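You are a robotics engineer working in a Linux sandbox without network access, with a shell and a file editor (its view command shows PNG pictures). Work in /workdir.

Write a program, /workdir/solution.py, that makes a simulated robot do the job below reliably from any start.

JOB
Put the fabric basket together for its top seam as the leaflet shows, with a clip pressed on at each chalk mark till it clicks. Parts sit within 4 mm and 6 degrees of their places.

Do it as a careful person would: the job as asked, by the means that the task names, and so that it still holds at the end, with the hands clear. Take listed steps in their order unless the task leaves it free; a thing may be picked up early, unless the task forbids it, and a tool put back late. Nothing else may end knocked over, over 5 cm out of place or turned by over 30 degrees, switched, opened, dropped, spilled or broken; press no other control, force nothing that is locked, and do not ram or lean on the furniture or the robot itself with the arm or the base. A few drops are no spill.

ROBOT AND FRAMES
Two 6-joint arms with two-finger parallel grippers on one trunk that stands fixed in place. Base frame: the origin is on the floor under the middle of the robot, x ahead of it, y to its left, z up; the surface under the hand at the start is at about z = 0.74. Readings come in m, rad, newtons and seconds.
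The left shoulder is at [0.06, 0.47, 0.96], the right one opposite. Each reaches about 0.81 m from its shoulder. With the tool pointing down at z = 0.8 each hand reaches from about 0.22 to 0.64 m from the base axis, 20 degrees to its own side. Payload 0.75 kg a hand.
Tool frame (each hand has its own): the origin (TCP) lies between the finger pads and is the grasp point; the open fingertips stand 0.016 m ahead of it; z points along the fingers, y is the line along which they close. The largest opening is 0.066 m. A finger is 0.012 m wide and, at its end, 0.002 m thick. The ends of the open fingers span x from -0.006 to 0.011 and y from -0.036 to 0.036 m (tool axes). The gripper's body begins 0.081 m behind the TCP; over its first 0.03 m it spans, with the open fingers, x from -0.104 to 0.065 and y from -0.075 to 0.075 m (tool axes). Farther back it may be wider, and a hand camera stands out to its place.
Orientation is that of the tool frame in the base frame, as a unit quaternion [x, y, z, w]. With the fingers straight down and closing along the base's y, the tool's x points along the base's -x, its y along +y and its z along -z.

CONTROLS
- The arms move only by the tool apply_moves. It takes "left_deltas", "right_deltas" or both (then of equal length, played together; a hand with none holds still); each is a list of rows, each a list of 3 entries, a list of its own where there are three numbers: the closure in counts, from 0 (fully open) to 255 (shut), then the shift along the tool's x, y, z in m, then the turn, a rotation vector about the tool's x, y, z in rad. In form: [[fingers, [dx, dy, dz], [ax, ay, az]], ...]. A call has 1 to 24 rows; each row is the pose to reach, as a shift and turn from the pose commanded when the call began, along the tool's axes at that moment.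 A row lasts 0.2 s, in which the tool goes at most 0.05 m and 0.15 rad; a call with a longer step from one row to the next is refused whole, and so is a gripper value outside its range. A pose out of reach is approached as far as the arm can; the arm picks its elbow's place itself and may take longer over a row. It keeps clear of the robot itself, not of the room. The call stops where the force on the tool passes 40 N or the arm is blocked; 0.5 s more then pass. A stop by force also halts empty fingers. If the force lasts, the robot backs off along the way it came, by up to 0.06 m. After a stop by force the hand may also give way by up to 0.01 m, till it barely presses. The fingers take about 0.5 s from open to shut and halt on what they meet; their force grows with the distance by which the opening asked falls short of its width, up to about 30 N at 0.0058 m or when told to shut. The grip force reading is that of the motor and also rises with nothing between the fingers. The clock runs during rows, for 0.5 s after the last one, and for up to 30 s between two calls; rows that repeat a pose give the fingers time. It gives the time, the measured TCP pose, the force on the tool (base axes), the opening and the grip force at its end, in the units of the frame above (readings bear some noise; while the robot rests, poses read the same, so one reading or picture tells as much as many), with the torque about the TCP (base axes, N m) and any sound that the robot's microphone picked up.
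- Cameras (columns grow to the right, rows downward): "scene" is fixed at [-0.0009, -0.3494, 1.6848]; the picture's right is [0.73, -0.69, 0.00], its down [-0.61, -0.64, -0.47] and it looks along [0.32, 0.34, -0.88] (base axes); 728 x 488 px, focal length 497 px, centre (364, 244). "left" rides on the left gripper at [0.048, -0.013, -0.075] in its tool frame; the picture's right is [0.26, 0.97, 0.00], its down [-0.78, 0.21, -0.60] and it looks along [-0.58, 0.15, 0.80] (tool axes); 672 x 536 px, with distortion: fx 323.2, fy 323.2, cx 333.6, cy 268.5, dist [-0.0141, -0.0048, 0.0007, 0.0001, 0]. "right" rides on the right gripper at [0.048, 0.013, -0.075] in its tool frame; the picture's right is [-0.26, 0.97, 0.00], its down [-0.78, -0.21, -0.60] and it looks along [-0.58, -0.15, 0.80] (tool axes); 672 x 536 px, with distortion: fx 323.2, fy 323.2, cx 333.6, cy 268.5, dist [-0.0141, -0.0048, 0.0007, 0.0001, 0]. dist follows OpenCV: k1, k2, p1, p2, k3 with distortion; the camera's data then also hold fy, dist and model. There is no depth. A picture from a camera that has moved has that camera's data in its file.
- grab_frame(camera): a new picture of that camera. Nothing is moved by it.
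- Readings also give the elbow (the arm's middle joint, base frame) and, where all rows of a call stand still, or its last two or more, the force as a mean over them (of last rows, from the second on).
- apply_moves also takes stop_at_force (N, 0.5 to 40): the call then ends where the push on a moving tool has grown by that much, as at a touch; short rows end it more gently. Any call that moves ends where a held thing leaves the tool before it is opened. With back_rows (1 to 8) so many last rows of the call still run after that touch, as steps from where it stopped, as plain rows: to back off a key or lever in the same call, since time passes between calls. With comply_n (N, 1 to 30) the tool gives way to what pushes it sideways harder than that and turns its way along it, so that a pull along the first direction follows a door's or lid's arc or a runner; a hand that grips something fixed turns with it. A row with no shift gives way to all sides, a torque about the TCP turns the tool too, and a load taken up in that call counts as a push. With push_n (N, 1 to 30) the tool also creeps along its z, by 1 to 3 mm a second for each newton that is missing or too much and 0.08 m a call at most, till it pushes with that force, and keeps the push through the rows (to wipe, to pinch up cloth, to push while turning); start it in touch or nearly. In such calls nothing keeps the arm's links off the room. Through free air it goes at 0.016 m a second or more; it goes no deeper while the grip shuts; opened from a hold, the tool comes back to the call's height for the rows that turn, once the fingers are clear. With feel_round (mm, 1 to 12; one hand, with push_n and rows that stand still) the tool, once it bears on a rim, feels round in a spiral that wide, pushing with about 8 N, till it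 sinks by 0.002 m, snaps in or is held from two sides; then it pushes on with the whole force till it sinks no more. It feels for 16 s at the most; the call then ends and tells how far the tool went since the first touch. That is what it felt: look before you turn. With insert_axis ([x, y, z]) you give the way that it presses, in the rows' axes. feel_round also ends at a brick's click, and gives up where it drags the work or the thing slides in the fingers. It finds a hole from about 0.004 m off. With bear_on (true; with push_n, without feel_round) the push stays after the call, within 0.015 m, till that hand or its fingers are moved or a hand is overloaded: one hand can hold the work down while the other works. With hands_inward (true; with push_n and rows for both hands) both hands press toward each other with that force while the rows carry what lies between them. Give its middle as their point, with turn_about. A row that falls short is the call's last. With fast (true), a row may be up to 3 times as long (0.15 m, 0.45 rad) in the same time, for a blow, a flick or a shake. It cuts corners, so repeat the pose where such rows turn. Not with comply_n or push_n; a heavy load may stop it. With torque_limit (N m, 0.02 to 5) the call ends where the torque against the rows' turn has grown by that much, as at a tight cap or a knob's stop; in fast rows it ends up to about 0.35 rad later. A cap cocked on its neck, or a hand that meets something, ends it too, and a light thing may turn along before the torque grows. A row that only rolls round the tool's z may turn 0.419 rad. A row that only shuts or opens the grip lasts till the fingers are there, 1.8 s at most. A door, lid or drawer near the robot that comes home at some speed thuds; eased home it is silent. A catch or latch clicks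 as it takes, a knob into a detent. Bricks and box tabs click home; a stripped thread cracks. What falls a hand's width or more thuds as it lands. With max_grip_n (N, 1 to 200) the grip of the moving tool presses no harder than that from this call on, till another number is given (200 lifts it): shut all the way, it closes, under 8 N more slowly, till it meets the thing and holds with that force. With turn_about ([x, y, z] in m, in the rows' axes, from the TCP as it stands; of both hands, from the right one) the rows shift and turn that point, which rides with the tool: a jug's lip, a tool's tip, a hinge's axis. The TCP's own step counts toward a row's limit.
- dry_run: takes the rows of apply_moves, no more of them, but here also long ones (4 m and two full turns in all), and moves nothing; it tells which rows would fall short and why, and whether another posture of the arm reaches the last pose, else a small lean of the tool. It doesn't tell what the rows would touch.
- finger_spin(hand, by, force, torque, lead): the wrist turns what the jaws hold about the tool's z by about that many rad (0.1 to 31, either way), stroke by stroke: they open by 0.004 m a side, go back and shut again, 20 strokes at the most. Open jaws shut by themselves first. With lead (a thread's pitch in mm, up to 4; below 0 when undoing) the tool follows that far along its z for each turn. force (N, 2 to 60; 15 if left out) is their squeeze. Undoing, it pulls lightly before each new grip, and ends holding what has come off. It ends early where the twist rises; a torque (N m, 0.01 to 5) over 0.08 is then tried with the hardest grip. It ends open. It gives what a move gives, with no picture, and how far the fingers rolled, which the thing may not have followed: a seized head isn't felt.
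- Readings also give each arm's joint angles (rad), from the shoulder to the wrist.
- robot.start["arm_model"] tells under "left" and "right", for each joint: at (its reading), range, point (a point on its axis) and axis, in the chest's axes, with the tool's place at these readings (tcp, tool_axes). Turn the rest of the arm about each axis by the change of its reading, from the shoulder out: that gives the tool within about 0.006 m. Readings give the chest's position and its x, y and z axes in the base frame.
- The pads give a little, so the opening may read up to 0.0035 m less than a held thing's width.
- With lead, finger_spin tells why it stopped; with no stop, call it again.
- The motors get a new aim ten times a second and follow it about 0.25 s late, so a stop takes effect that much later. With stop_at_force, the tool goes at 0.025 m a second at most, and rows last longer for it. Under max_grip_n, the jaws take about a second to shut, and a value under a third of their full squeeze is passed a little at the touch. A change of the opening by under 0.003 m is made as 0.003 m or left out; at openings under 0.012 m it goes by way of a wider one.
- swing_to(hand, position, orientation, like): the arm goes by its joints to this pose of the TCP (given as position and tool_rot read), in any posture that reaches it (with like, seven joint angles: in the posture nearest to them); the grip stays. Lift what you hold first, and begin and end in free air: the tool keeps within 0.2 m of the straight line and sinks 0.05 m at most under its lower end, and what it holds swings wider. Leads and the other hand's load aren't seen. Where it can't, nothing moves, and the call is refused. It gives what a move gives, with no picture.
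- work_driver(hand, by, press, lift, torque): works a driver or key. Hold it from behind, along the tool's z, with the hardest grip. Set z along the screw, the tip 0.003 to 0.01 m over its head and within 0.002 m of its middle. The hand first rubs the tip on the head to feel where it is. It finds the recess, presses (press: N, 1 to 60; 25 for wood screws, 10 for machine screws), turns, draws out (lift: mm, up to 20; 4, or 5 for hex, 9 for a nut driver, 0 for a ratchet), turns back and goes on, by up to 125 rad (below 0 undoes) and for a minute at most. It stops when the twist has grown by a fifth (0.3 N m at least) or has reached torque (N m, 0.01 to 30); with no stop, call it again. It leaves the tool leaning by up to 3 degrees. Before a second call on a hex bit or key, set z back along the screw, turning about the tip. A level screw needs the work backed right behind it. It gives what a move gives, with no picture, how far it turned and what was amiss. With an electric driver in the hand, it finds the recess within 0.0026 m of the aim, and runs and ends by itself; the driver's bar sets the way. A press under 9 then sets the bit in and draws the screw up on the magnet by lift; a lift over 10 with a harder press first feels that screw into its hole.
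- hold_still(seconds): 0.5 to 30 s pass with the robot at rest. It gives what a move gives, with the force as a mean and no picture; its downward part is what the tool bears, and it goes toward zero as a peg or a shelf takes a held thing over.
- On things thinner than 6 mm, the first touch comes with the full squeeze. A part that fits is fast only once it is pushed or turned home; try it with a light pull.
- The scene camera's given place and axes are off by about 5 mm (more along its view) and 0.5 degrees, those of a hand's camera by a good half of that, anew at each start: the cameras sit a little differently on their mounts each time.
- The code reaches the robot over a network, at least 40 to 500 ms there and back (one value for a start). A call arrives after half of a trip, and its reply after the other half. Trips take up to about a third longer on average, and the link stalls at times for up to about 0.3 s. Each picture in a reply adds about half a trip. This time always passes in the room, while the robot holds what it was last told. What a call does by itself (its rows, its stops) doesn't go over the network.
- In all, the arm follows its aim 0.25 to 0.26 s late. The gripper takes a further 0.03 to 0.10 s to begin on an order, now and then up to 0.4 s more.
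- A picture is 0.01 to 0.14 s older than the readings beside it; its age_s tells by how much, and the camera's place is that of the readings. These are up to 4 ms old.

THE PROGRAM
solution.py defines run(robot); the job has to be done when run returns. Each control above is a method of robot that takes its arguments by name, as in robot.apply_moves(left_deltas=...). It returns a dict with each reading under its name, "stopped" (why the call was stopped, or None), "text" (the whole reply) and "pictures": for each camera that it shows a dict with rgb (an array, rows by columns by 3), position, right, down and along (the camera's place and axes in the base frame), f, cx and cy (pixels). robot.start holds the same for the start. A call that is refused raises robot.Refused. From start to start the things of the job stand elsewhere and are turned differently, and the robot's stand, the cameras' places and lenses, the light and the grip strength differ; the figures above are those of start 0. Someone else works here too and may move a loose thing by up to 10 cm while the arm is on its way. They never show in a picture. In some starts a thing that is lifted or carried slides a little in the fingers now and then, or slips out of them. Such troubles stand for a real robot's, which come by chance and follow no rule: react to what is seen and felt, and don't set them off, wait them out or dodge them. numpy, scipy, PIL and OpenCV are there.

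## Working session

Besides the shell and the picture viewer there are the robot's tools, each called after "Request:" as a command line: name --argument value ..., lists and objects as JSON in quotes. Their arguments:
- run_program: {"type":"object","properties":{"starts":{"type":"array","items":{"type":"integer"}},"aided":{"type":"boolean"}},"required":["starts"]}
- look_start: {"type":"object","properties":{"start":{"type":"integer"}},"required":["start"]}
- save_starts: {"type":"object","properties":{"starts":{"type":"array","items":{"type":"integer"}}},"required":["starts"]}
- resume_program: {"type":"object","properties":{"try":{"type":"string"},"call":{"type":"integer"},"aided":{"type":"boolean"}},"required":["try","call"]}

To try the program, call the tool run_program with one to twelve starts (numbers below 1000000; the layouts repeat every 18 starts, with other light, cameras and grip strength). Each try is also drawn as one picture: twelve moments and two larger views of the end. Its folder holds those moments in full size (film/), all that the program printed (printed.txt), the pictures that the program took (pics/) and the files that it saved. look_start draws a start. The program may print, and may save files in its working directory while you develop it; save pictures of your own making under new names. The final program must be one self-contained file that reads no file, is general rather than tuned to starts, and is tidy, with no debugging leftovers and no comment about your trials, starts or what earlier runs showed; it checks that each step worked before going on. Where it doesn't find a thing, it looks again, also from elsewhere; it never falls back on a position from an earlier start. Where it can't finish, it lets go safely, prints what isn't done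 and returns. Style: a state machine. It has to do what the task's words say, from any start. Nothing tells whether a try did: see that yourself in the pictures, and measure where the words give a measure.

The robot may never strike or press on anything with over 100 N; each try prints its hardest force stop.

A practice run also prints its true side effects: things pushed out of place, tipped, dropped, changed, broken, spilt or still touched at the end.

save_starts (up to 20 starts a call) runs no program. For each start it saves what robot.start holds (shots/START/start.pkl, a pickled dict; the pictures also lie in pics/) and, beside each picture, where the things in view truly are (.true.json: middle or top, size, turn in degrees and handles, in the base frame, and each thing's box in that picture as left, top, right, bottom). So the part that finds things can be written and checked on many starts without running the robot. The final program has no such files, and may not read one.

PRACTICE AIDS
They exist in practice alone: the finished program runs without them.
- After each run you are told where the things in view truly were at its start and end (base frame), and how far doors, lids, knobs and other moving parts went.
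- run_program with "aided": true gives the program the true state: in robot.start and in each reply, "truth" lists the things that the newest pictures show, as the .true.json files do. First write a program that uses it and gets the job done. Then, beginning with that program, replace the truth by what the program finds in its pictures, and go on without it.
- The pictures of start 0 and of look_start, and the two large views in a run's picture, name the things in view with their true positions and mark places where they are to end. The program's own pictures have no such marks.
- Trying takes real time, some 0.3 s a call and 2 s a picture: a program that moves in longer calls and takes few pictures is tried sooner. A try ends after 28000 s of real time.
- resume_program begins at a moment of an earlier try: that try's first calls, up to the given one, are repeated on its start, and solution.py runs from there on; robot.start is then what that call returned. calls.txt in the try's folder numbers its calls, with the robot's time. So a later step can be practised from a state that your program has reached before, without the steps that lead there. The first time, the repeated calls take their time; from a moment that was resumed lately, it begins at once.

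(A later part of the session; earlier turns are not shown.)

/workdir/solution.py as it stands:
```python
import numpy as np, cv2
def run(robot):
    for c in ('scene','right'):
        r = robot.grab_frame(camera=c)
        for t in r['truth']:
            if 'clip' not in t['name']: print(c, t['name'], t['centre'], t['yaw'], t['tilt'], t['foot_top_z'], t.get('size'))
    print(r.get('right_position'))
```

```bash
cd /workdir; cat src/c_models.py; cat dev/mk.py; cat dev/l.sh; cat dev/t75.py
```

```text
# ---------------------------------------------------------------- the parts (mm, origin under the middle)

TABLE, BOARD, RAIL, MAT, RIM = 0.74, 0.748, 0.753, 0.748, 0.1
MARKS = (-63, -21, 21, 63)
CLIP_RAILS, SLOTS = (-108, -48), (12, 66, 116)


def add_shell(m):
    m.block((-94, -69, 0), (94, 69, 4), 'red', outline='')
    for s in (-1, 1):
        m.block((-92, s * 70, 0.4), (92, s * 67, 100), 'red', 1.4, 'x', 5)
        m.block((s * 95, -67, 0.4), (s * 92, 67, 100), 'red', 1.4, 'y', 5)
        for x in MARKS:
            m.block((x - 1.35, s * 70.4, 72), (x + 1.35, s * 66.6, 100.4), 'chalk', spacing=3)
        for t in (-1, 1):
            m.edge((s * 88.7, t * 63.7, 6), (s * 88.7, t * 63.7, 94), (s, 0, 0), (0, t, 0), 6.3, 'red')
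    return m


def mouth_model():
    """The inner edge of the shell's rim, and the chalk marks on it."""
    m = Model()
    for yaw, along, out in ((0, 87, 68.5), (180, 87, 68.5), (90, 62, 93.5), (270, 62, 93.5)):
        wall = flat(0, 0, 98.6, rad(yaw))
        m.block((-along - 5, out - 1.5, -1.4), (along + 5, out + 1.5, 1.4), 'rim', outline='', place=wall)
        m.edge(wall((-along, out, 0)), wall((along, out, 0)), wall.R @ [0, -0.1, 1], wall.R @ [0, -0.1, -1], 1.4, 'rim', 3)
    for x, s in product(MARKS, (-1, 1)):
        m.block((x - 1.35, s * 70.4, 97), (x + 1.35, s * 66.6, 100.4), 'chalk', outline='y', spacing=1.3)
    return m.done()


def add_lining(m, z=0, ribs='xyz'):
    m.block((-87, -62, z), (87, 62, z + 3), 'cloth', outline='')
    for s in (-1, 1):
        m.block((-87, s * 63.5, z), (87, s * 61, z + 96), 'cloth', 1.1, 'x', 9)
        m.block((s * 88.5, -62, z), (s * 86, 62, z + 96), 'cloth', 1.1, 'y', 9)
        for t in (-1, 1):
            m.block((s * 86.5, t * 63.5, z + 5), (s * 78.5, t * 66.5, z + 94), 'cloth', 1, ribs)
            m.block((s * 88.5, t * 61.5, z + 5), (s * 91.5, t * 53.5, z + 94), 'cloth', 1, ribs)
    return m


def add_pad(m):
    m.block((-83.5, -58.5, 0), (83.5, 58.5, 4), 'red', 1.5, 'xy', 3)
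    return m.block((-13, -2, 4), (13, 2, 34), 'tab', 1, spacing=2)


def basket_model(padded):
    m = add_lining(add_shell(Model()), 4, 'xy')
    for s in (-1, 1):
        m.block((-92, s * 67, 4), (92, s * 63.5, 94), 'gap', outline='')
        m.block((s * 92, -67, 4), (s * 88.5, 67, 94), 'gap', outline='')
    if padded:
        m.block((-83.5, -58.5, 7), (83.5, 58.5, 11), 'red', outline='')
    return m.done()


def rack_model():
    m = Model(8).block((-142.5, -142.5, 0), (142.5, 142.5, 7.9), 'wood', outline='')
    m.block((-140.3, -140.3, 7.9), (140.3, 140.3, 8), 'felt', outline='xy', margin=3)
    for x in CLIP_RAILS:
        m.block((x - 4.2, -119.5, 8), (x + 4.2, 119.5, 32), 'wood', 0.6, 'xyz', 1.5)
    for x in SLOTS:
        for s in (-1, 1):
            m.block((x + s * 1.7, -140, 8), (x + s * 9, 140, 30), 'wood', 0.6, 'y', 2)
    return m.done()


def card_model(length, height):
    return Model(2.5).block((-length / 2, -1, 0), (length / 2, 1, height), 'card', 0.2, margin=0.5).done()


def handle_model():
    m = Model(2.5)
    for s in (-1, 1):
        m.block((s * 32, -1, 0), (s * 52, 1, 52), 'strap', 0.2, 'z', 0.5)
        for t in (-1, 1):
            m.edge((s * 33, t * 0.8, 0.2), (s * 51, t * 0.8, 0.2), (0, t, 0), (0, 0, -1), 0.2, 'strap')
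    for a in rad(np.arange(-85, 90, 10)):
        m.block((-4.6, -1, 32), (4.6, 1, 52), 'strap', 0.2, 'x', 1.5, 3.5, Pose([0, 0, 52], ry(a)))
    return m.done()


def clip_model(L=7, H=33, hw=6, lo=8, li=5.5, lz=19, sz=21, nz=24.5):
    m = Model(1.5).block((-L, -hw, lz), (L, hw, H), 'green', 0.1).block((-L, -lo + 1, lz), (L, lo - 1, (sz + nz) / 2), 'green', 0.1, 'z')
    for s in (-1, 1):
        m.block((-L, s * li, 3), (L, s * lo, sz), 'green', 0.1, 'xz')
        m.block((-L, s * (li + 1.2), 0), (L, s * lo, 3), 'green', 0.1)
    return m.done()


SHELL, LINING, PAD = add_shell(Model()).done(), add_lining(Model()).done(), add_pad(Model()).done()
MOUTH, LINED, BASKET = mouth_model(), basket_model(False), basket_model(True)
RACK, CLIP, HANDLE = rack_model(), clip_model(), handle_model()
LONG_CARD, SHORT_CARD = card_model(154, 92), card_model(104, 58)


def obstacle(*blocks):
    m = Model().block(*blocks[0], 'solid', outline='z', spacing=1000)
    for low, high in blocks[1:]:
        m.block(low, high, 'solid', outline='')
    return m.done()


WALLS = [((-95, s * 61, 0), (95, s * 71, 100)) for s in (-1, 1)] + [((s * 86, -70, 0), (s * 95, 70, 100)) for s in (-1, 1)]
BASKET_BULK = obstacle(((-95, -70, 0), (95, 70, 11)), ((-15, -4, 0), (15, 4, 42)), *WALLS)
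HANDLE_BULK = obstacle(((-52, -3, 0), (52, 3, 82)), ((-38, -3, 0), (38, 3, 104)))
CLIP_BULK, SPOT_BULK = obstacle(((-7, -8, 0), (7, 8, 33))), obstacle(((-14, -14, 0), (14, 14, 43)))
SHELL_BULK, MAT_BULK = obstacle(*WALLS), obstacle(((-260, -180, 0), (260, 180, 110)))
HAND_BULK = obstacle(((-106, -76, -230), (66, 76, 16)))
SIDE_WALL = obstacle(((-600, -700, 0), (600, -432, 800)))
PLATE = obstacle(((-400, -700, 0), (184, 700, 92))), flat(0, 0, TABLE)
STREWN_BULK = obstacle(((-200, -190, 0), (0, 230, 46)))


def rim_pattern(points):
    """For places (mm) on the rim's level: masks of the shell, the open gap, the lining, the marks and the rim's borders."""
    x, y = np.abs(points[..., 0]), np.abs(points[..., 1])
    out = np.hypot(np.maximum(x - 88.7, 0), np.maximum(y - 63.7, 0)) + np.minimum(np.maximum(x - 88.7, y - 63.7), 0) - 3.3
    into = 4.5 - np.hypot(np.maximum(x - 84, 0), np.maximum(y - 59, 0))
    ribs = (np.abs(x - 82.5) < 4) & (np.abs(y - 65) < 1.5) | (np.abs(x - 90) < 1.5) & (np.abs(y - 57.5) < 4)
    shell, chalk = np.abs(out - 1.5) < 1.5, np.abs(np.abs(x - 42) - 21) < 1.35
    borders = [b & (side * (x - y - 25) > 0) for b in (np.abs(out - 4) < 1, np.abs(into - 3.5) < 1) for side in (-1, 1)]
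    return [shell & ~chalk, (out < 0) & (into < 0) & ~ribs, (np.abs(into - 1.25) < 1.25) | ribs, shell & chalk] + borders


def match_rim(shot, basket, spot, others, half=36, reach=12):
    """Shifts the basket till the pattern of its rim around a spot explains the picture's colours best.

    half is in mm, reach in quarters of a mm. The share of the fit is that of the colours' variance.
    """
    cells = np.arange(-4 * half, 4 * half + 1) / 4
    grid = np.stack(np.meshgrid(cells, cells, [0]), -1)[:, :, 0] + 1000 * spot
    at = shot.project(basket(grid / 1000))
    seen = cv2.erode(shot.sample(shot.uncovered(others), at), np.ones((2 * reach + 1,) * 2)) > 0.99
    masks = [(m & seen).astype(np.float32)[reach:-reach, reach:-reach] for m in rim_pattern(grid)]
    n = np.array([m.sum() + 1e-3 for m in masks])[:, None, None]
    r, g, _ = cv2.split(shot.sample(shot.rgb, at))
    explained = total = 0
    for image in (np.maximum(r, g), np.maximum(r - g, 0)):
        sums = np.array([cv2.matchTemplate(image, m, cv2.TM_CCORR) for m in masks])
        mean = sums.sum(0) ** 2 / n.sum()
        explained += (sums ** 2 / n).sum(0) - mean
        total += cv2.matchTemplate(image ** 2, sum(masks), cv2.TM_CCORR) - mean
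    shifts = lattice(reach / 4000, 0.00025, (0, 1, 0), (1, 0, 0))
    shares = (explained / (total + 1)).ravel()
    best = (shares - 4000 * (shifts ** 2).sum(1)).argmax()
    return Fit(basket * Pose(shifts[best]), shares[best], int(n[:3].min() / 16))
#!/usr/bin/env python3
"""mk.py [final] | [resume RUN CALL [STATE]] [extra.py]"""
import sys, glob, re, ast
a=sys.argv[1:]; src=''.join(open(f).read() for f in sorted(glob.glob('/workdir/src/*.py')))
if a[:1]==['final']:
    src=''.join(l for l in src.splitlines(True) if not l.rstrip().endswith('#D'))
else:
    src=src.replace("    job, state = Job(robot), 'survey'\n",'')
    src+=open('/workdir/dev/xlib.py').read()
    for f in a:
        if f.endswith('.py'): src+=open(f).read()
    a=[x for x in a if not x.endswith('.py')]
    if a[:1]==['resume']:
        f=sorted(glob.glob(f'/workdir/runs/{a[1]}/c{int(a[2]):04d}_*.ck'))[0]; print(f)
        src+=f"\nRESUME=({open(f,'rb').read()!r},{int(a[2])},{(a[3] if len(a)>3 else None)!r})\n"
ast.parse(src); open('/workdir/solution.py','w').write(src); print(src.count('\n'),'lines')
#!/bin/bash
# l.sh RUN A B [grep -v pattern]
awk -v a=$2 -v b=$3 '{n=substr($1,2)+0} n>=a && n<=b' /workdir/runs/$1/log.txt | grep -v "${4:-stroke}" | sed 's/  */ /g; s/\[ /[/g' | cut -c1-${W:-150}
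import glob,re,sys,os
for run in sorted(glob.glob('/workdir/runs/'+sys.argv[1])):
    if not os.path.exists(run+'/log.txt'): continue
    L=open(run+'/log.txt').read().splitlines(); sway='sway=' in open(run+'/solution.py').read()
    k=0; out=[]; cur=None
    if not any('STATE survey' in l for l in L): continue
    for l in L:
        if 'STATE check_sheet' in l and cur is not None:
            if k>=int(sys.argv[2]): out.append(f'{k}:ok '+cur)
            k+=1; cur=None
        elif 'STATE lower_sheet' in l: cur=''
        elif cur is not None and ' sink ' in l:
            v=[x.split() for x in re.findall(r'\[(.*?)\]',l)]; cur+=f' F{float(v[3][2]):.0f}'
        elif cur is not None and 'in hand' in l:
            v=[x.split() for x in re.findall(r'\[(.*?)\]',l)]; cur+=f' sw{float(v[2][1]):.1f}({l.split()[3]})'
        elif 'SETBACK in lower_sheet' in l:
            if k>=int(sys.argv[2]): out.append(f'{k}:FAIL '+cur)
            cur=None
    if out: print(run[14:],'sway' if sway else '----',' | '.join(out))
```

```bash
cd /workdir; for s in 68 57; do echo == $s; grep -n "SETBACK" runs/038_start$s/log.txt | cut -c1-150 | head -14; done; for s in 66 70; do echo == $s; grep "STATE" runs/038_start$s/log.txt | awk '{print $1,$3,$4}' | tr '\n' ';' | cut -c1-2500; echo; done
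```

```text
== 68
141:[154] SETBACK in lower_sheet: stopped in row 17 (right hand): the force on the tool changed by as much as was asked; the commanded pose now lies o
146:[158] SETBACK in put_sheet: the part does not hang in the hand as it should
151:[161] SETBACK in put_sheet: the part does not hang in the hand as it should
158:[166] SETBACK in put_sheet: the part does not hang in the hand as it should
163:[169] SETBACK in put_sheet: the part does not hang in the hand as it should
168:[172] SETBACK in put_sheet: the part does not hang in the hand as it should
175:[177] SETBACK in put_sheet: the part does not hang in the hand as it should
180:[180] SETBACK in put_sheet: the part does not hang in the hand as it should
185:[183] SETBACK in put_sheet: the part does not hang in the hand as it should
== 57
22:[25] SETBACK in take_insert: the lining is no longer there
62:[52] SETBACK in lower_lining: it does not go in
95:[67] SETBACK in lower_lining: it does not go in
146:[111] SETBACK in check_insert: the pad is not seen in the shell
154:[114] SETBACK in check_insert: the pad is not seen in the shell
162:[117] SETBACK in check_insert: the pad is not seen in the shell
170:[120] SETBACK in check_insert: the pad is not seen in the shell
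178:[123] SETBACK in check_insert: the pad is not seen in the shell
186:[126] SETBACK in check_insert: the pad is not seen in the shell
194:[129] SETBACK in check_insert: the pad is not seen in the shell
202:[132] SETBACK in check_insert: the pad is not seen in the shell
210:[135] SETBACK in check_insert: the pad is not seen in the shell
== 66
[0] survey t=0;[22] take_insert t=46;[34] put_insert t=69;[40] lower_lining t=81;[47] check_insert t=94;[49] take_insert t=96;[61] put_insert t=123;[65] lower_pad t=130;[71] check_insert t=150;[78] recover t=167;[79] check_insert t=169;[81] find_clips t=171;[88] choose_bench t=183;[88] take_basket t=183;[98] put_basket t=206;[112] take_sheet t=234;[121] put_sheet t=260;[131] lower_sheet t=277;[141] check_sheet t=294;[142] take_sheet t=294;[150] put_sheet t=309;[162] lower_sheet t=331;[172] check_sheet t=348;[173] take_sheet t=348;[181] put_sheet t=365;[191] lower_sheet t=381;[201] check_sheet t=396;[202] take_sheet t=396;[213] put_sheet t=421;[225] lower_sheet t=442;[235] check_sheet t=457;[236] take_sheet t=457;[245] put_sheet t=479;[255] lower_sheet t=496;[264] check_sheet t=513;[266] take_sheet t=517;[273] put_sheet t=533;[280] lower_sheet t=545;[289] check_sheet t=562;[291] take_clip t=566;[291] find_clips t=566;[297] take_clip t=575;[310] press_clip t=602;[322] take_clip t=623;[335] press_clip t=650;[352] take_clip t=681;[366] press_clip t=707;[377] take_clip t=727;[391] press_clip t=753;[401] take_clip t=769;[414] press_clip t=793;[424] take_clip t=810;[439] press_clip t=842;[452] take_clip t=864;[467] press_clip t=891;[482] take_clip t=917;[496] press_clip t=945;[496] rest_clip t=945;[502] take_clip t=957;[518] press_clip t=992;[518] rest_clip t=992;[523] take_clip t=1000;[540] press_clip t=1037;[540] rest_clip t=1037;[546]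 take_clip t=1047;[562] press_clip t=1081;[562] rest_clip t=1081;[567] take_clip t=1090;[583] press_clip t=1125;[583] rest_clip t=1125;[588] take_clip t=1134;[602] press_clip t=1164;[602] rest_clip t=1164;[607] take_clip t=1174;[621] press_clip t=1203;[621] rest_clip t=1203;[626] take_clip t=1213;[640] press_clip t=1243;[640] rest_clip t=1243;[645] take_clip t=1252;[659] press_clip t=1282;[659] rest_clip t=1282;[666] take_clip t=1296;[682] press_clip t=1330;[682] rest_clip t=1330;[689] take_clip t=1344;[702] press_clip t=1372;[702] rest_clip t=1372;[708] take_clip t=1384;[721] press_clip t=1412;[721] rest_clip t=1412;[727] take_clip t=1423;[740] press_clip t=1451;[740] rest_clip t=1451;[747] take_clip t=1465;[761] press_clip t=1496;[761] rest_clip t=1496;[766] take_clip t=1505;[780] press_clip t=1535;[780] rest_clip t=1535;[786] take_clip t=1546;[801] press_clip t=1579;[801] rest_clip t=1579;[807] take_clip t=1590;[822] press_clip t=1623;[822] rest_clip t=1623;[827] take_clip t=1632;[841] press_clip t=1662;[841] rest_clip t=1662;[

== 70
[0] survey t=0;[22] take_insert t=52;[34] put_insert t=76;[40] lower_lining t=90;[47] check_insert t=103;[49] take_insert t=105;[60] put_insert t=134;[67] lower_pad t=153;[73] check_insert t=171;[76] find_clips t=181;[89] choose_bench t=202;[89] take_clip t=202;[103] press_clip t=236;[103] rest_clip t=236;[109] choose_bench t=251;[109] take_basket t=251;[119] put_basket t=276;[134] take_sheet t=314;[144] put_sheet t=339;[161] lower_sheet t=370;[171] check_sheet t=388;[172] take_sheet t=388;[182] put_sheet t=410;[189] lower_sheet t=423;[199] check_sheet t=442;[200] take_sheet t=442;[210] put_sheet t=465;[222] lower_sheet t=487;[232] check_sheet t=504;[233] take_sheet t=504;[243] put_sheet t=529;[252] lower_sheet t=546;[262] check_sheet t=563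;[263] take_sheet t=563;[271] put_sheet t=583;[282] lower_sheet t=604;[291] check_sheet t=622;[293] take_sheet t=626;[300] put_sheet t=643;[315] lower_sheet t=670;[319] recover t=682;[321] put_sheet t=684;[333] lower_sheet t=706;[342] check_sheet t=725;[344] take_clip t=731;[344] find_clips t=731;[356] take_clip t=749;[368] press_clip t=779;[380] take_clip t=801;[395] press_clip t=840;[395] rest_clip t=840;[402] take_clip t=857;[416] press_clip t=888;[416] rest_clip t=888;[422] take_clip t=900;[435] press_clip t=930;[435] rest_clip t=930;[440] take_clip t=940;[455] press_clip t=975;[455] rest_clip t=975;[460] take_clip t=985;[472] press_clip t=1012;[472] rest_clip t=1012;[479] take_clip t=1027;[492] press_clip t=1058;[492] rest_clip t=1058;[498] take_clip t=1070;[512] press_clip t=1102;[512] rest_clip t=1102;[517] take_clip t=1112;[531] press_clip t=1145;[531] rest_clip t=1145;[536] take_clip t=1155;[551] press_clip t=1189;[551] rest_clip t=1189;[556] take_clip t=1199;[569] press_clip t=1230;[569] rest_clip t=1230;[574] take_clip t=1240;[588] press_clip t=1272;[588] rest_clip t=1272;[593] take_clip t=1282;[605] press_clip t=1311;[605] rest_clip t=1311;[612] take_clip t=1325;[628] press_clip t=1362;[628] rest_clip t=1362;[633] take_clip t=1372;[647] press_clip t=1405;[647] rest_clip t=1405;[653] take_clip t=1418;[666] press_clip t=1448;[666] rest_clip t=1448;[673] take_clip t=1463;[685] press_clip t=1491;[685] rest_clip t=1491;[691] take_clip t=1503;[705] press_clip t=1536;[705] rest_clip t=1536;[711] take_clip t=1548;[724] press_clip t=1578;[724] rest_clip t=1578;[729] take_clip t=1588;[745] press_clip t=1624;[745] rest_clip t=1624;[750] take_clip t=1634;[764] press_clip t=1666;[764] rest_clip t=1666;
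```

```bash
cd /workdir; W=150 dev/l.sh 038_start66 482 590 | head -70; echo; W=150 dev/l.sh 038_start70 344 470 | head -70
```

```text
[482] STATE take_clip t=917
[487] match [('on a leg', 42, 0, 0.93), ('on a leg', -140, 0, 0.87), ('on a leg', -146, 0, 0.87), ('on a leg', 39, 0, 0.91), ('on a leg', 51, 0, 0.85)
[487] clip on a leg [212.6 -19.16 740. ] yaw 42.0 lean [0. 0.] 0.93 [0.27 -3.88 0. ]
[487] grip [-0. 13.96 28.2 ] rot [87.26 -87.26 55.59] 34 65
[492] pinpoint 0.82 [-0.73 0.75 -0.77]
[492] before [213.1 -20.16 740. ] yaw 42.0 lean [-0. -0.] 0.90
[495] grasp [-0. 13.96 28.2 ] rot [87.26 -87.26 55.59] [-0.74 1.37 0.03] rot [-0.67 0.12 0. ] 0.0128
[496] STATE press_clip t=945
[496] STATE rest_clip t=945
[496] rest [255.52 -16.91 751.88] yaw 75.0 lean [54.66 -14.65] 34
[500] down [-0.16 0.47 0.39] [-4.8 -7.7 3.1]
[502] STATE take_clip t=957
[508] match [('on a leg', 77, 0, 0.92), ('on a leg', 81, 0, 0.89), ('on a leg', -112, 0, 0.81), ('on a leg', -111, 0, 0.81), ('on a leg', 69, 0, 0.86)
[508] clip on a leg [271.61 -19.73 740. ] yaw 76.5 lean [0. 0.] 0.92 [-5.08 -3.22 0. ]
[508] grip [0. 13.19 30.57] rot [94.15 -94.15 49.01] 44 55
[512] pinpoint 0.93 [-0.85 0.04 -0.79]
[512] before [272.61 -19.73 740. ] yaw 76.5 lean [-0. -0.] 0.89
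[517] grasp [0. 13.19 30.57] rot [94.15 -94.15 49.01] [-0.63 1.02 -0.16] rot [-0.09 0.02 0.06] 0.0131
[518] STATE press_clip t=992
[518] STATE rest_clip t=992
[518] rest [255.52 -16.91 751.88] yaw 75.0 lean [54.66 -14.65] 44
[521] down [0.26 1.49 1.02] [-5.5 -6.1 2.2]
[523] STATE take_clip t=1000
[529] match [('on a leg', 78, 0, 0.92), ('on a leg', 81, 0, 0.9), ('on a leg', -110, 0, 0.81), ('on a leg', -111, 0, 0.81), ('on its side', 170, 0, 0.
[529] clip on a leg [271.5 -21.04 740. ] yaw 78.0 lean [0. 0.] 0.92 [-5.2 -4.03 0. ]
[529] grip [0. 13.62 29.4 ] rot [90.73 -90.73 52.38] 39 60
[534] pinpoint 0.93 [-2.59 0.94 -2.24]
[534] before [271.93 -20.15 739.07] yaw 78.0 lean [-0. -0.] 0.87
[539] grasp [0. 13.62 29.4 ] rot [90.73 -90.73 52.38] [-1.34 1.27 -2.1 ] rot [-0.21 -0.09 -0.19] 0.0131
[540] STATE press_clip t=1037
[540] STATE rest_clip t=1037
[540] rest [255.52 -16.91 751.88] yaw 75.0 lean [54.66 -14.65] 39
[544] down [0.07 1.42 0.09] [-4.2 -5. 2.3]
[546] STATE take_clip t=1047
[552] match [('on a leg', 77, 0, 0.92), ('on a leg', 81, 0, 0.89), ('on a leg', -111, 0, 0.8), ('on a leg', -111, 0, 0.81), ('on its side', 168, 0, 0.
[552] clip on a leg [273.04 -20.72 740. ] yaw 76.5 lean [0. 0.] 0.92 [-4.16 -3.71 0. ]
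[552] grip [0. 13.19 30.57] rot [94.15 -94.15 49.01] 44 55
[556] pinpoint 0.89 [-2.2 0.83 -1.47]
[556] before [274.69 -20.59 739.77] yaw 76.5 lean [-0. -0.] 0.88
[561] grasp [0. 13.19 30.57] rot [94.15 -94.15 49.01] [-0.49 1.37 -0.23] rot [0.12 0.13 0.24] 0.013
[562] STATE press_clip t=1081
[562] STATE rest_clip t=1081
[562] rest [255.52 -16.91 751.88] yaw 75.0 lean [54.66 -14.65] 44
[565] down [-0.01 1.42 1.07] [-5.9 -6.9 3.3]
[567] STATE take_clip t=1090
[573] match [('on a leg', 74, 0, 0.92), ('on a leg', -113, 0, 0.8), ('on a leg', 69, 0, 0.89), ('on a leg', 81, 0, 0.86), ('on a leg', -112, 0, 0.8), 
[573] clip on a leg [270.12 -18.05 740. ] yaw 73.5 lean [0. 0.] 0.92 [-6.07 -1.54 0. ]
[573] grip [0. 13.19 30.57] rot [94.15 -94.15 49.01] 44 55
[578] pinpoint 0.85 [-1.55 0.57 -1.14]
[578] before [272.05 -18.03 739.95] yaw 73.5 lean [0. 0.] 0.89
[582] grasp [0. 13.19 30.57] rot [94.15 -94.15 49.01] [-0.4 1.67 -0.93] rot [-0.24 -0.16 0.1 ] 0.0128
[583] STATE press_clip t=1125
[583] STATE rest_clip t=1125
[583] rest [255.52 -16.91 751.88] yaw 75.0 lean [54.66 -14.65] 44
[586] down [0.52 0.12 0.02] [-5.4 -7.8 4. ]
[588] STATE take_clip t=1134

[344] basket 0.80 256 [-0.26 -0.29 -0.86] rot [-0.23 0.21 0. ]
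[344] check 0.86 85 [0.58 -0.28 2.73] rot [-1.02 1.3 -0.09]
[344] TRUE basket shell [0.446, -0.515, 0.79] -2.0 0 [0.74, 0.84]
[344] TRUE long stiffener [0.445, -0.58, 0.79] 178.0 1 [0.744, 0.836]
[344] TRUE short stiffener [0.357, -0.512, 0.773] -92.0 1 [0.744, 0.802]
[344] TRUE basket handle [0.357, -0.511, 0.854] -92.0 1 [0.802, 0.906]
[344] TRUE long stiffener [0.449, -0.45, 0.79] -2.0 0 [0.744, 0.836]
[344] TRUE short stiffener [0.536, -0.517, 0.773] -92.0 0 [0.744, 0.802]
[344] TRUE basket handle [0.537, -0.518, 0.854] -92.0 0 [0.802, 0.906]
[344] STATE take_clip t=731
[344] STATE find_clips t=731
[346] locate rack 0 0.96 295 [449.03 -251.07 740.44] yaw 0.5 lean [0.41 -0.13]
[348] spots [[281.0, -382.0], [315.0, -248.0], [372.0, -228.0], [405.0, -273.0]]
[350] spots [[281.0, -382.0], [315.0, -248.0], [372.0, -228.0], [405.0, -273.0], [407.0, -350.0], [426.0, -169.0]]
[352] spots [[281.0, -382.0], [315.0, -248.0], [372.0, -228.0], [405.0, -273.0], [407.0, -350.0], [426.0, -169.0], [276.0, -315.0]]
[354] spots [[281.0, -382.0], [315.0, -248.0], [372.0, -228.0], [405.0, -273.0], [407.0, -350.0], [426.0, -169.0], [276.0, -315.0]]
[356] spots [[281.0, -382.0], [315.0, -248.0], [372.0, -228.0], [405.0, -273.0], [407.0, -350.0], [426.0, -169.0], [276.0, -315.0], [295.0, -31.0]]
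[356] STATE take_clip t=749
[360] match [('upright', 92, 13, 0.9), ('upright', 96, 13, 0.9), ('upright', 84, 13, 0.88), ('on its head', 90, 13, 0.76), ('upright', 111, 13, 0.84),
[360] clip upright [401.98 -341.31 753. ] yaw 91.5 lean [0. 0.] 0.90 [-0.45 6.71 0. ]
[360] grip [-1.59 0. 41.7 ] rot [-179.83 0. 7.85] 5 5
[365] pinpoint 0.74 [-0.03 0.26 0.49]
[365] before [401.48 -342.31 753. ] yaw 91.5 lean [0. 0.] 0.86
[367] grasp [-1.59 0. 41.7 ] rot [-179.83 0. 7.85] [-1.68 1.25 0.33] rot [0.11 -0.21 0.09] 0.011
[368] STATE press_clip t=779
[370] in hand 0.83 45 [-0.08 0.47 0. ] rot [0.31 0. -0.01] tilt 0 true 1 [-2. -9. -1.]
[370] basket 0.80 116 [-0.34 -0.14 0.82] rot [-0.25 0. -0.28]
[370] miss [1.92 -1.97 44.93] rot [0.34 -0.3 0.32]
[374] in hand 0.84 41 [-0.12 0.43 0. ] rot [0.22 0.01 0. ] tilt 0 true 1 [-2. -8. -0.]
[374] basket 0.82 87 [0.23 -0.23 0.8 ] rot [-0.31 -0.02 -0.13]
[374] miss [-0.42 -0.5 23.39] rot [-0.01 -0. 0.16]
[375] sink [0.47 0.94 0.05] [-2.87 2.51 3.31] [1.1 -0.3 2.5]
[376] down [-0.56 0.55 1.34] [-0.8 -0.2 6.2]
[377] ## None snap
[377] press 14 [-0.86 0.44 0.15] [1.6 -0.6 14.7] snap
[380] STATE take_clip t=801
[386] match [('on a leg', -69, 0, 0.93), ('on a leg', -69, 0, 0.94), ('on a leg', 111, 0, 0.88), ('on a leg', 111, 0, 0.87), ('on its side', -159, 0, 
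[386] clip on a leg [267.13 -383.29 740. ] yaw -69.0 lean [0. 0.] 0.94 [-14.21 -2.55 0. ]
[386] grip [0. 13.27 19.61] rot [61.86 -61.86 73.72] 1 100
[390] pinpoint 0.98 [0.89 0.06 -2.15]
[390] before [267.97 -383.27 739.18] yaw -69.0 lean [-0. 0.] 0.93
[394] grasp [0. 13.27 19.61] rot [61.86 -61.86 73.72] [0.67 -0.54 -1.18] rot [-0.01 0.04 0.23] 0.0134
[395] STATE press_clip t=840
[395] STATE rest_clip t=840
[395] rest [439.73 -61.65 751.74] yaw -75.0 lean [-54.66 -14.65] 1
[400] down [-1.79 0.42 -0.88] [-2.2 -3.8 2.5]
[402] STATE take_clip t=857
[407] match [('on a leg', -77, 0, 0.93), ('on a leg', 106, 0, 0.82), ('on a leg', -81, 0, 0.88), ('on its side', -164, 0, 0.78), ('on a leg', -69, 0, 
[407] clip on a leg [418.77 -67.1 740. ] yaw -76.5 lean [0. 0.] 0.93 [-7.29 -4.85 0. ]
[407] grip [0. 13.19 30.57] rot [94.15 -94.15 49.01] 44 55
[413] pinpoint 0.92 [3.17 0.66 -1.7 ]
[413] before [414.51 -67.95 739.61] yaw -76.5 lean [0. -0.] 0.89
[415] grasp [0. 13.19 30.57] rot [94.15 -94.15 49.01] [-0.4 -0.52 -0.84] rot [0.06 -0.14 0.11] 0.013
[416] STATE press_clip t=888
[416] STATE rest_clip t=888
[416] rest [439.73 -61.65 751.74] yaw -75.0 lean [-54.66 -14.65] 44
[420] down [-0.44 -0.71 0.3 ] [-2.4 -3.7 2.4]
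[422] STATE take_clip t=900
[427] match [('on a leg', -75, 0, 0.93), ('on a leg', 106, 0, 0.81), ('on its side', -162, 0, 0.78), ('on a leg', -81, 0, 0.88), ('on a leg', 99, 0, 0
[427] clip on a leg [426.92 -66.48 740. ] yaw -75.0 lean [0. 0.] 0.93 [-1.64 -4.23 0. ]
[427] grip [0. 13.19 30.57] rot [94.15 -94.15 49.01] 44 55
[432] pinpoint 0.86 [3.75 0.59 -2.18]
[432] before [422.89 -66.75 739.14] yaw -75.0 lean [-0. 0.] 0.89
[434] grasp [0. 13.19 30.57] rot [94.15 -94.15 49.01] [0.67 -2.2 -0.99] rot [0.18 0.1 -0.04] 0.013
[435] STATE press_clip t=930
[435] STATE rest_clip t=930
[435] rest [439.73 -61.65 751.74] yaw -75.0 lean [-54.66 -14.65] 44
[438] down [0.16 0.74 0.03] [-1.2 -3.2 4.3]
[440] STATE take_clip t=940
[445] match [('on a leg', -74, 0, 0.92), ('on a leg', 110, 0, 0.81), ('on its side', -160, 0, 0.77), ('on a leg', -81, 0, 0.86), ('on a leg', -69, 0, 
```

```bash
cd /workdir; cat src/f_clips.py; cat src/d_hand.py | sed -n 1,102p
```

```text
# ---------------------------------------------------------------- clips

CLIP_MIDDLE = np.array([0, 0, 0.018])
ATTITUDES = {'upright': Pose(), 'on its side': Pose([-0.018, 0, 0.007], ry(rad(90))),
             'on a leg': Pose([0, 0.018, 0.0113], rx(rad(99))), 'on its head': Pose([0, 0, 0.033], rx(np.pi))}

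# How a clip is put down on its way to being upright, and the lean of the next grip; the best first.
STAGES = (('upright', 0), ('on its side', 45), ('on a leg', 48), ('on its side', 90), ('on its head', 135), ('on a leg', 98))


def green_spots(shot):
    """The places of green blobs that have about the size of a clip."""
    _, _, stats, middles = cv2.connectedComponentsWithStats((shot.colour('green') > 0.6).astype(np.uint8))
    spots = shot.on_level(middles[1:], TABLE + 0.021)
    area = stats[1:, 4] * (1000 * np.linalg.norm(spots - shot.camera.p, axis=1) / shot.f[0]) ** 2
    return spots[(area > 70) & (area < 2500)]


class Clip:
    """A loose clip: its attitude, and the level frame that it rests on."""

    def __init__(self, attitude, base, share=1.0):
        self.attitude, self.base, self.share = attitude, base, share

    @property
    def pose(self):
        return self.base * ATTITUDES[self.attitude]

    @property
    def middle(self):
        return self.pose(CLIP_MIDDLE)


def floor_misfit(points, levels, rack):
    """For places and the levels that a clip would rest on there: 0 where the rack allows that, else 1."""
    x, y, _ = rack.inv()(points).T
    out = np.maximum(np.abs(x), np.abs(y)) - 0.1425
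    astride = (np.abs(x[:, None] - np.array(CLIP_RAILS) / 1000).min(1) < 0.005) & (np.abs(y) < 0.125)
    return 1.0 - np.select([levels == TABLE, levels == BOARD], [out > -0.003, out < 0.006], astride)


def match_clip(shots, spot, rack, others, reach=0.016):
    """The clip near a spot, from its silhouettes in some pictures."""
    point = np.r_[spot[:2], TABLE + 0.02]
    kinds = [(name, yaw) for name in ATTITUDES for yaw in rad(np.arange(0, 360 if 'its side' in name or 'leg' in name else 180, 15))]
    levels = np.repeat([TABLE, BOARD, RAIL], len(lattice(reach, 0.001)))
    shifts = np.tile(lattice(reach, 0.001), (3, 1)) + (levels - BOARD)[:, None] * UP
    poses = [Clip(name, flat(*point[:2], BOARD, yaw)).pose for name, yaw in kinds]
    patches = [Patch(shot, point, 1.2, others) for shot in shots]
    scores = sum(patch.scores(CLIP, poses, shifts, 1) for patch in patches)
    scores -= 25 * len(shots) * floor_misfit(point + shifts, levels, rack)
    found = []
    for i in np.argsort(-scores.max(1))[:6]:
        base = flat(*point[:2], BOARD, kinds[i][1]).shifted(shifts[scores[i].argmax()])
        each = [refine_clip(shot, Clip(kinds[i][0], base), others, 0.0025, 9) for shot in shots]
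        each[-1].share = np.mean([clip.share for clip in each])
        yaw = np.mean([wrap(clip.base.yaw - base.yaw) for clip in each]) + base.yaw
        found.append(Clip(kinds[i][0], flat(*each[-1].base.p, yaw), each[-1].share))
    log('      match', [(c.attitude, round(np.degrees(c.base.yaw)), round(c.base.p[2] * 1000 - 740), round(float(c.share), 2)) for c in found])  #D
    return max(found, key=lambda clip: clip.share)


def refine_clip(shot, clip, others, reach, swing):
    """A clip's place and turn from one picture, within reach (m) and swing (degrees) of what is known."""
    patch = Patch(shot, clip.middle, 2, others)
    poses = [Clip(clip.attitude, clip.base * flat(0, 0, 0, a)).pose for a in rad(np.arange(-swing, swing + 1, 3))]
    pose, _ = best_match([patch], CLIP, poses, lattice(reach, 0.0005))
    return Clip(clip.attitude, pose * ATTITUDES[clip.attitude].inv(), patch.overlap(CLIP, pose))


def pinpoint_clip(shot, clip, others):
    """A clip's place from close by, where its size also tells if the arm's own height is amiss."""
    clip = refine_clip(shot, clip, others, 0.008, 0)
    fit = fit_outline(shot, CLIP, clip.pose, (0.005, 0.005, 0.005, 0.02, 0.02, 0.02), (5, 3), pivot=CLIP_MIDDLE)
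    shift = fit.pose(CLIP_MIDDLE) - clip.middle
    log('      pinpoint', f'{fit.share:.2f}', shift * 1000)  #D
    trust = ramp(fit.share, 0.5, 0.75) * ramp(abs(shift[2]), 0.001, 0.004) * (abs(shift[2]) < 0.008)
    return Clip(clip.attitude, clip.base.shifted(trust * shift), clip.share)


def held_clip(shot, tool, held):
    """Where a clip sits between the pads, in whose plane it may have slid or turned since it was gripped."""
    guess = tool * held
    middle, angles = guess(CLIP_MIDDLE), np.r_[-32:-7:4, 0, 8:33:4]
    shifts = lattice(0.009, 0.00075, tool.R[:, 0], tool.R[:, 2])
    patch = Patch(shot, middle, 2)
    pose, _ = best_match([patch], CLIP, [guess.turned(turn(rad(a) * tool.R[:, 1]), middle) for a in angles], shifts,
                         bonus=-6000 * np.linalg.norm(shifts, axis=1) - 1.5 * np.abs(angles)[:, None])
    fit = fit_outline(shot, CLIP, pose, (0.0005, 0.0005, 0.0002, 0.01, 0.003, 0.005), (3,), pivot=CLIP_MIDDLE)
    fit.share = patch.overlap(CLIP, fit.pose)
    return fit


FINGERTIP = np.array([0.003, 0, 0.016])


def clip_grip(closing, lean):
    """A tool pose in a clip's frame. closing 0 or 180: across its legs; lean 0: from over its head (degrees)."""
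    R = rz(rad(closing)) @ ry(rad(lean)) @ DOWN
    if closing % 180:
        aim = [0, 0, 0.025] + 0.002 * R[:, 2]
    else:
        aim = [0, 0, 0.0255] if abs(lean) <= 20 else [0, 0, 0.014] + 0.002 * R[:, 2]
    return Pose(aim - R @ FINGERTIP, R)


CLIP_GRIPS = [clip_grip(closing, lean) for closing in (0, 180, 90, 270)
              for lean in (range(-115, 116, 5) if closing % 180 else range(-180, 180, 5))]


def slope(tool):
    """How far (degrees) the fingers are from pointing straight down."""
    return 180 - np.degrees(tool.tilt)


# ---------------------------------------------------------------- the hand as its camera sees it

def camera_mount(side):
    s = 1 if side == 'right' else -1
    u, _, v = np.linalg.svd(np.array([[-0.2565 * s, 0.9665, 0.001], [-0.7763, -0.206 * s, -0.5957],
                                      [-0.5759, -0.153 * s, 0.803]]).T)
    return Pose([0.0483, 0.0127 * s, -0.0748], u @ v)


# A finger in mm of the tool frame, y counted outward from its pad: hulls, then three straight edges.
FINGER_HULLS = (
    [(9, 0, 14), (-2, 0, 14), (9, 1.5, 14), (-2, 1.5, 14), (14.5, 12, -14), (14, 1, -14), (-22, 4, -48), (-22, 20, -48),
     (14, 2, -48), (14, 24, -48)],
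    [(x, y, z) for x, z, low, high in ((14.5, -16, 1, 12), (22, -42, 4, 24), (27.5, -48, 5, 27), (28, -54, 5, 27),
                                       (20, -64, 3, 27), (-24, -64, 3, 27)) for y in (low, high)],
    [(x, y, z) for x, z in ((19, -58), (19, -70), (-30, -58), (-30, -70)) for y in (-2, 34)])
FINGER_EDGES = (((6.5, 0, 13.6), (0.5, -0.15, 13.3), 5), ((-3.4, 0.4, 9), (-16.3, 3.8, -30), 20),
                ((9.6, 1.1, 10), (14, 10.3, -11), 20))


def hide_fingers(shot, tool, gap, margin=5):
    mask = np.zeros((shot.h, shot.w), np.uint8)
    for s in (-1, 1):
        for hull in FINGER_HULLS:
            at = shot.project(tool(np.array(hull) * [1, s, 1] / 1000 + [0, s * gap / 2, 0]))
            cv2.fillConvexPoly(mask, cv2.convexHull(np.round(at).astype(np.int32)), 1)
    mask = cv2.dilate(mask, cv2.getStructuringElement(cv2.MORPH_ELLIPSE, (2 * margin + 1,) * 2))
    mask[:2] = mask[-2:] = mask[:, :2] = mask[:, -2:] = 1
    shot.free = (1 - mask).astype(np.float32)


def white_balance(picture, side):
    """The gains that give the open fingers their usual grey."""
    shot = Shot(picture, camera_mount(side))
    hide_fingers(shot, Pose(), 0.066, 0)
    grey = np.median(shot.rgb[cv2.erode(1 - shot.free, np.ones((15, 15))) > 0.5], 0) + 1
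    return np.clip(np.array([1.06, 1, 0.97]) * grey[1] / grey, 0.85, 1.15) ** 0.8


def find_mount(picture, side, gap):
    """Where the camera sits on the hand, from the edges of the open fingers. Gives pose and share."""
    shot, nominal = Shot(picture), camera_mount(side)
    P, T, inner = [], [], []
    for s in (-1, 1):
        for a, b, n in FINGER_EDGES:
            line = np.linspace(a, b, n) * [1, s, 1] / 1000 + [0, s * gap / 2, 0]
            P.append(line)
            T.append(np.tile(line[-1] - line[0], (n, 1)))
            inner.append(np.tile([0.002, s * (gap / 2 + 0.003), -0.005], (n, 1)))
    P, T, inner = np.vstack(P), np.vstack(T), np.vstack(inner)
    spread = np.array([0.002, 0.002, 0.003, 0.007, 0.007, 0.007])
    x = np.zeros(6)

    def seen(x, points=P):
        shot.camera = Pose(nominal.p + x[:3], turn(x[3:]) @ nominal.R)
        return shot.project(points)

    for reach in (22, 14, 8, 4, 2):
        at = seen(x)
        normal = unit((seen(x, P + 0.01 * T) - at)[:, ::-1] * [1, -1])
        normal *= np.sign(((at - seen(x, inner)) * normal).sum(1))[:, None]
        offset, clear = find_edges(shot, at, normal, [('light', -1)] * len(P), reach)
        goal = at + offset[:, None] * normal
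        for width in np.geomspace(reach, max(0.2 * reach, 0.7), 5):
            miss = ((goal - seen(x)) * normal).sum(1)
            J = np.stack([((seen(x + 1e-6 * e) - seen(x)) * normal).sum(1) / 1e-6 for e in np.eye(6)], 1)
            weight = ramp(clear, 0.05, 0.3) / (1 + (miss / width) ** 2) / (1 + width) ** 2
            x = x + np.linalg.solve(J.T @ (J * weight[:, None]) + np.diag(spread ** -2),
                                    J.T @ (weight * miss) - x / spread ** 2)
    seen(x)
    return shot.camera, np.mean((np.abs(miss) < 1.5) & (clear > 0.1))


@lru_cache
def hand_points(gap):
    """Points on the hand's surface (tool frame), and the room that each of them needs."""
    sections = np.array([(16, -3, 9, 0, 2), (-14, -11, 15, 0, 12), (-48, -22, 28, 3, 27), (-78, -22, 22, 0, 32)])
    points = []
    for z in (16, 12, 8, 3, -3, -10, -20, -30, -40, -50, -64):
        _, x0, x1, y0, y1 = (np.interp(-z, -sections[:, 0], column) for column in sections.T)
        points += [(x, s * (500 * gap + y), z) for x in np.linspace(x0, x1, 4) for y in (y0, y1) for s in (-1, 1)]
    for low, high in (((-22, -76, -102), (22, 76, -78)), ((40, -28, -92), (66, 28, -68)),
                      ((-106, -30, -140), (-48, 30, -88)), ((-32, -34, -215), (32, 34, -102))):
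        box = np.stack(np.meshgrid(*(np.linspace(a, b, int((b - a) / 16) + 2) for a, b in zip(low, high))), -1).reshape(-1, 3)
        points += list(box[((box == low) | (box == high)).any(1)])
    points = np.array(points) / 1000
    return points, np.interp(-points[:, 2], (-0.016, 0.08), (0.0005, 0.006))


def clearance(pose, gap, obstacles, carried=np.zeros((0, 3))):
    """How much room (m) the hand has to spare at a pose, with the points that it carries."""
    points, need = hand_points(gap)
    points, need = pose(np.vstack([points, carried])), np.r_[need, np.zeros(len(carried))]
    room = points[:, 2] - TABLE
    for model, place in obstacles:
        local = place.inv()(points)
        near = (np.abs(local - model.bounds.mean(0)) < np.ptp(model.bounds, axis=0) / 2 + 0.03).all(1)
        if near.any():
            room[near] = np.minimum(room[near], -model.depth_in(local[near]))
    return min(0.024, (room - need).min())
```

```bash
cd /workdir; python3 dev/mk.py; cat dev/lib.py | head -80; cat dev/t67.py; ls runs/038_start70/*.ck | sed -n 40,50p
```

```text
2102 lines
import json, glob, pickle, sys, os, time
for _f in sorted(glob.glob('/workdir/src/*.py')): exec(compile(open(_f).read(), _f, 'exec'))
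np.set_printoptions(precision=2, suppress=True, linewidth=220)
sys.path.insert(0,'/workdir/dev')
from mont import mont
def load(f):
    p = json.load(open(f.replace('.png', '.json'))); p['rgb'] = cv2.imread(f)[:, :, ::-1].copy(); return p
def draw(shot, fit, k=2, crop=True, pad=25):
    im = cv2.resize(shot.rgb[:, :, ::-1].astype(np.uint8), None, fx=k, fy=k, interpolation=cv2.INTER_CUBIC)
    fits = fit if isinstance(fit, list) else [fit]; allp=[]
    for f in fits:
        if not hasattr(f, 'debug'): continue
        now, goal, good = f.debug[:3]; allp.append(now)
        for a, g in zip(now, good):
            cv2.circle(im, tuple(((a + 0.5) * k * 16 - 8).astype(int).tolist()), 18, (0, 255, 0) if g else (255, 0, 255), -1, cv2.LINE_AA, 4)
    if crop and allp:
        now=np.vstack(allp); lo = np.maximum((now.min(0) - pad) * k, 0).astype(int); hi = ((now.max(0) + pad) * k).astype(int)
        im = im[lo[1]:hi[1], lo[0]:hi[0]]
    return im
def tile(ims, out='/workdir/v/a.png', cols=3, size=(620,500), rot=True):
    o=[]
    for i in ims:
        s=min(size[0]/i.shape[1],size[1]/i.shape[0]); o.append(cv2.resize(i,None,fx=s,fy=s,interpolation=cv2.INTER_AREA if s<1 else cv2.INTER_CUBIC))
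    mont(o,out,cols,1.0,rot)
def things(s):
    T={}
    for c in ['scene','left','right']:
        for t in json.load(open(f'/workdir/shots/{s}/pics/000_{c}.true.json'))['things']: T[(t['name'],tuple(t['centre']))]=t
    return list(T.values())
def true_pose(t): return flat(t['centre'][0],t['centre'][1],t['foot_top_z'][0],rad(t['yaw']))
def pp(T): return f"{T.p*1000} yaw {np.degrees(T.yaw):.1f} lean {np.degrees(T.R[:2,2])}"
def mounted(f, side, mt, gap=0.066):
    p=load(f); sh=Shot(p); tool=sh.read*camera_mount(side).inv(); sh.camera=tool*mt; hide_fingers(sh,tool,gap); return sh
def best_fit(shot,model,T,prior=(0.015,)*3+(0.04,)*3,others=()):
    return fit_outline(shot,model,T,prior,(30,14,6),others=others)
def refine(make,x,steps,shots,its=3):
    x=np.array(x,float)
    def cost(x,keep=False):
        m=make(*x); c=[]
        for s in shots:
            f=fit_outline(s[0],m,s[1],(0.03,)*3+(0.1,)*3,reaches=())
            c.append(np.mean(np.minimum(f.debug[4]**2,2.5)))
            if keep: s[1]=f.pose
        return np.mean(c)
    cost(x,True); c0=cost(x,True); print(c0)
    for it in range(its):
        for i,st in enumerate(steps):
            if not st: continue
            e=np.eye(len(x))[i]*st; a,b=cost(x-e),cost(x+e); cur=a+b-2*c0
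            t=np.clip((a-b)/(2*cur),-2,2) if cur>0 else np.sign(a-b)
            c=cost(x+t*e)
            if c<c0: x=x+t*e; c0=c
        c0=cost(x,True); print(x,c0,flush=True)
    return x
def undraw(f):
    d,P=pickle.load(open(f,'rb')); sh=Shot.__new__(Shot); sh.__dict__=d; sh.rgb,sh.free=[(cv2.imdecode(x,-1) if x.ndim==1 else x).astype(np.float32) for x in (sh.rgb,sh.free)]; sh.camera=Pose(*d['camera'])
    return sh,[Pose(*p) for p in P]
def rectify(shot,T,xr,yr,z,k=16,plane='xy',grid=5):
    xs=np.arange(xr[0],xr[1],1/k); ys=np.arange(yr[1],yr[0],-1/k); X,Y=np.meshgrid(xs,ys); Z=np.full_like(X,z)
    P=np.stack({'xy':[X,Y,Z],'xz':[X,Z,Y],'yz':[Z,X,Y]}[plane],-1)/1000
    at=shot.project(T(P)).astype(np.float32)
    im=cv2.remap(shot.rgb[:,:,::-1].astype(np.uint8),at,None,cv2.INTER_CUBIC); im=((im/255.)**0.75*255).astype(np.uint8)
    for x in range(int(np.ceil(xr[0])),int(xr[1])):
        u=int((x-xr[0])*k); cv2.line(im,(u,0),(u,12 if x%grid==0 else 5),(0,255,255))
        if x%grid==0: cv2.putText(im,str(x),(u-10,26),0,0.4,(0,255,255)); 
    for y in range(int(np.ceil(yr[0])),int(yr[1])):
        v=int((yr[1]-y)*k); cv2.line(im,(0,v),(12 if y%grid==0 else 5,v),(0,255,255))
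        if y%grid==0: cv2.putText(im,str(y),(14,v+4),0,0.4,(0,255,255))
    for x in range(int(np.ceil(xr[0])),int(xr[1])):
        for y in range(int(np.ceil(yr[0])),int(yr[1])):
            if x%grid==0 and y%grid==0: cv2.circle(im,(int((x-xr[0])*k),int((yr[1]-y)*k)),1,(0,255,255),-1)
    return im

OFF={'right':rad([0,-0.24,0.82,-1.88,0.15,-1.91]),'left':rad([0,0.2,-0.3,-1.4,-1.24,-0.45])}
def calibrated(f,gap=0.066):
    side='left' if 'left' in f else 'right'
    mt=Pose(*pickle.load(open('/workdir/dev/mount.pkl','rb'))[0,side])
    sh=Shot(load(f)); tool=sh.read*camera_mount(side).inv(); tool=pose_at(side,joints_for(side,tool)+OFF[side]); sh.camera=tool*mt; hide_fingers(sh,tool,gap); return sh

def log(*a): print(*a)
exec(open('/workdir/dev/lib.py').read())
for run,call,att,base in (('033_start41',491,'on a leg',flat(.415,-.0325,.74,rad(171))),('033_start48',499,'on a leg',flat(.2112,-.018,.74,rad(43.5)))):
    f=sorted(glob.glob(f'runs/{run}/c*_take_clip.ck')); call=min((int(x.split('/c')[-1][:4]) for x in f),key=lambda n:abs(n-call))
    job=load_job(run,call); arm=job.right; sc=job.scene; rack=job.place['rack']
    clip=Clip(att,base); sc.spots=[p for p in sc.spots if np.linalg.norm(p-clip.middle)>0.03]; spot=clip.middle.copy(); sc.spots.append(spot); pose=clip.pose
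    ob=sc.obstacles(arm,spot); print(run,pp(rack),sc.spots)
    for g in CLIP_GRIPS:
        t=pose*g
        if abs(t.R[2,1])>0.2 or slope(t)>62 or round(slope(g))%10: continue
        cl=[clearance(t,AJAR,[o])*1000 for o in ob]; i=np.argmin(cl)
        print(f' lean {slope(g):.0f} across {abs(g.R[1,1]):.0f} slope {slope(t):.0f} leeway {arm.leeway(t,t.shifted(0,0,.03)):.2f} clear {cl[i]:.1f} {[k for k,v in globals().items() if v is ob[i][0]]} table {clearance(t,AJAR,[])*1000:.1f} q',arm.joints(t), [a for a in STAGES if job.way_to(t,ob,-0.003) and job.rest_for(g,a,ob,spot)])
runs/038_start70/c0315_lower_sheet.ck
runs/038_start70/c0319_recover.ck
runs/038_start70/c0321_put_sheet.ck
runs/038_start70/c0333_lower_sheet.ck
runs/038_start70/c0342_check_sheet.ck
runs/038_start70/c0344_find_clips.ck
runs/038_start70/c0344_take_clip.ck
runs/038_start70/c0356_take_clip.ck
runs/038_start70/c0368_press_clip.ck
runs/038_start70/c0380_take_clip.ck
runs/038_start70/c0395_press_clip.ck
```

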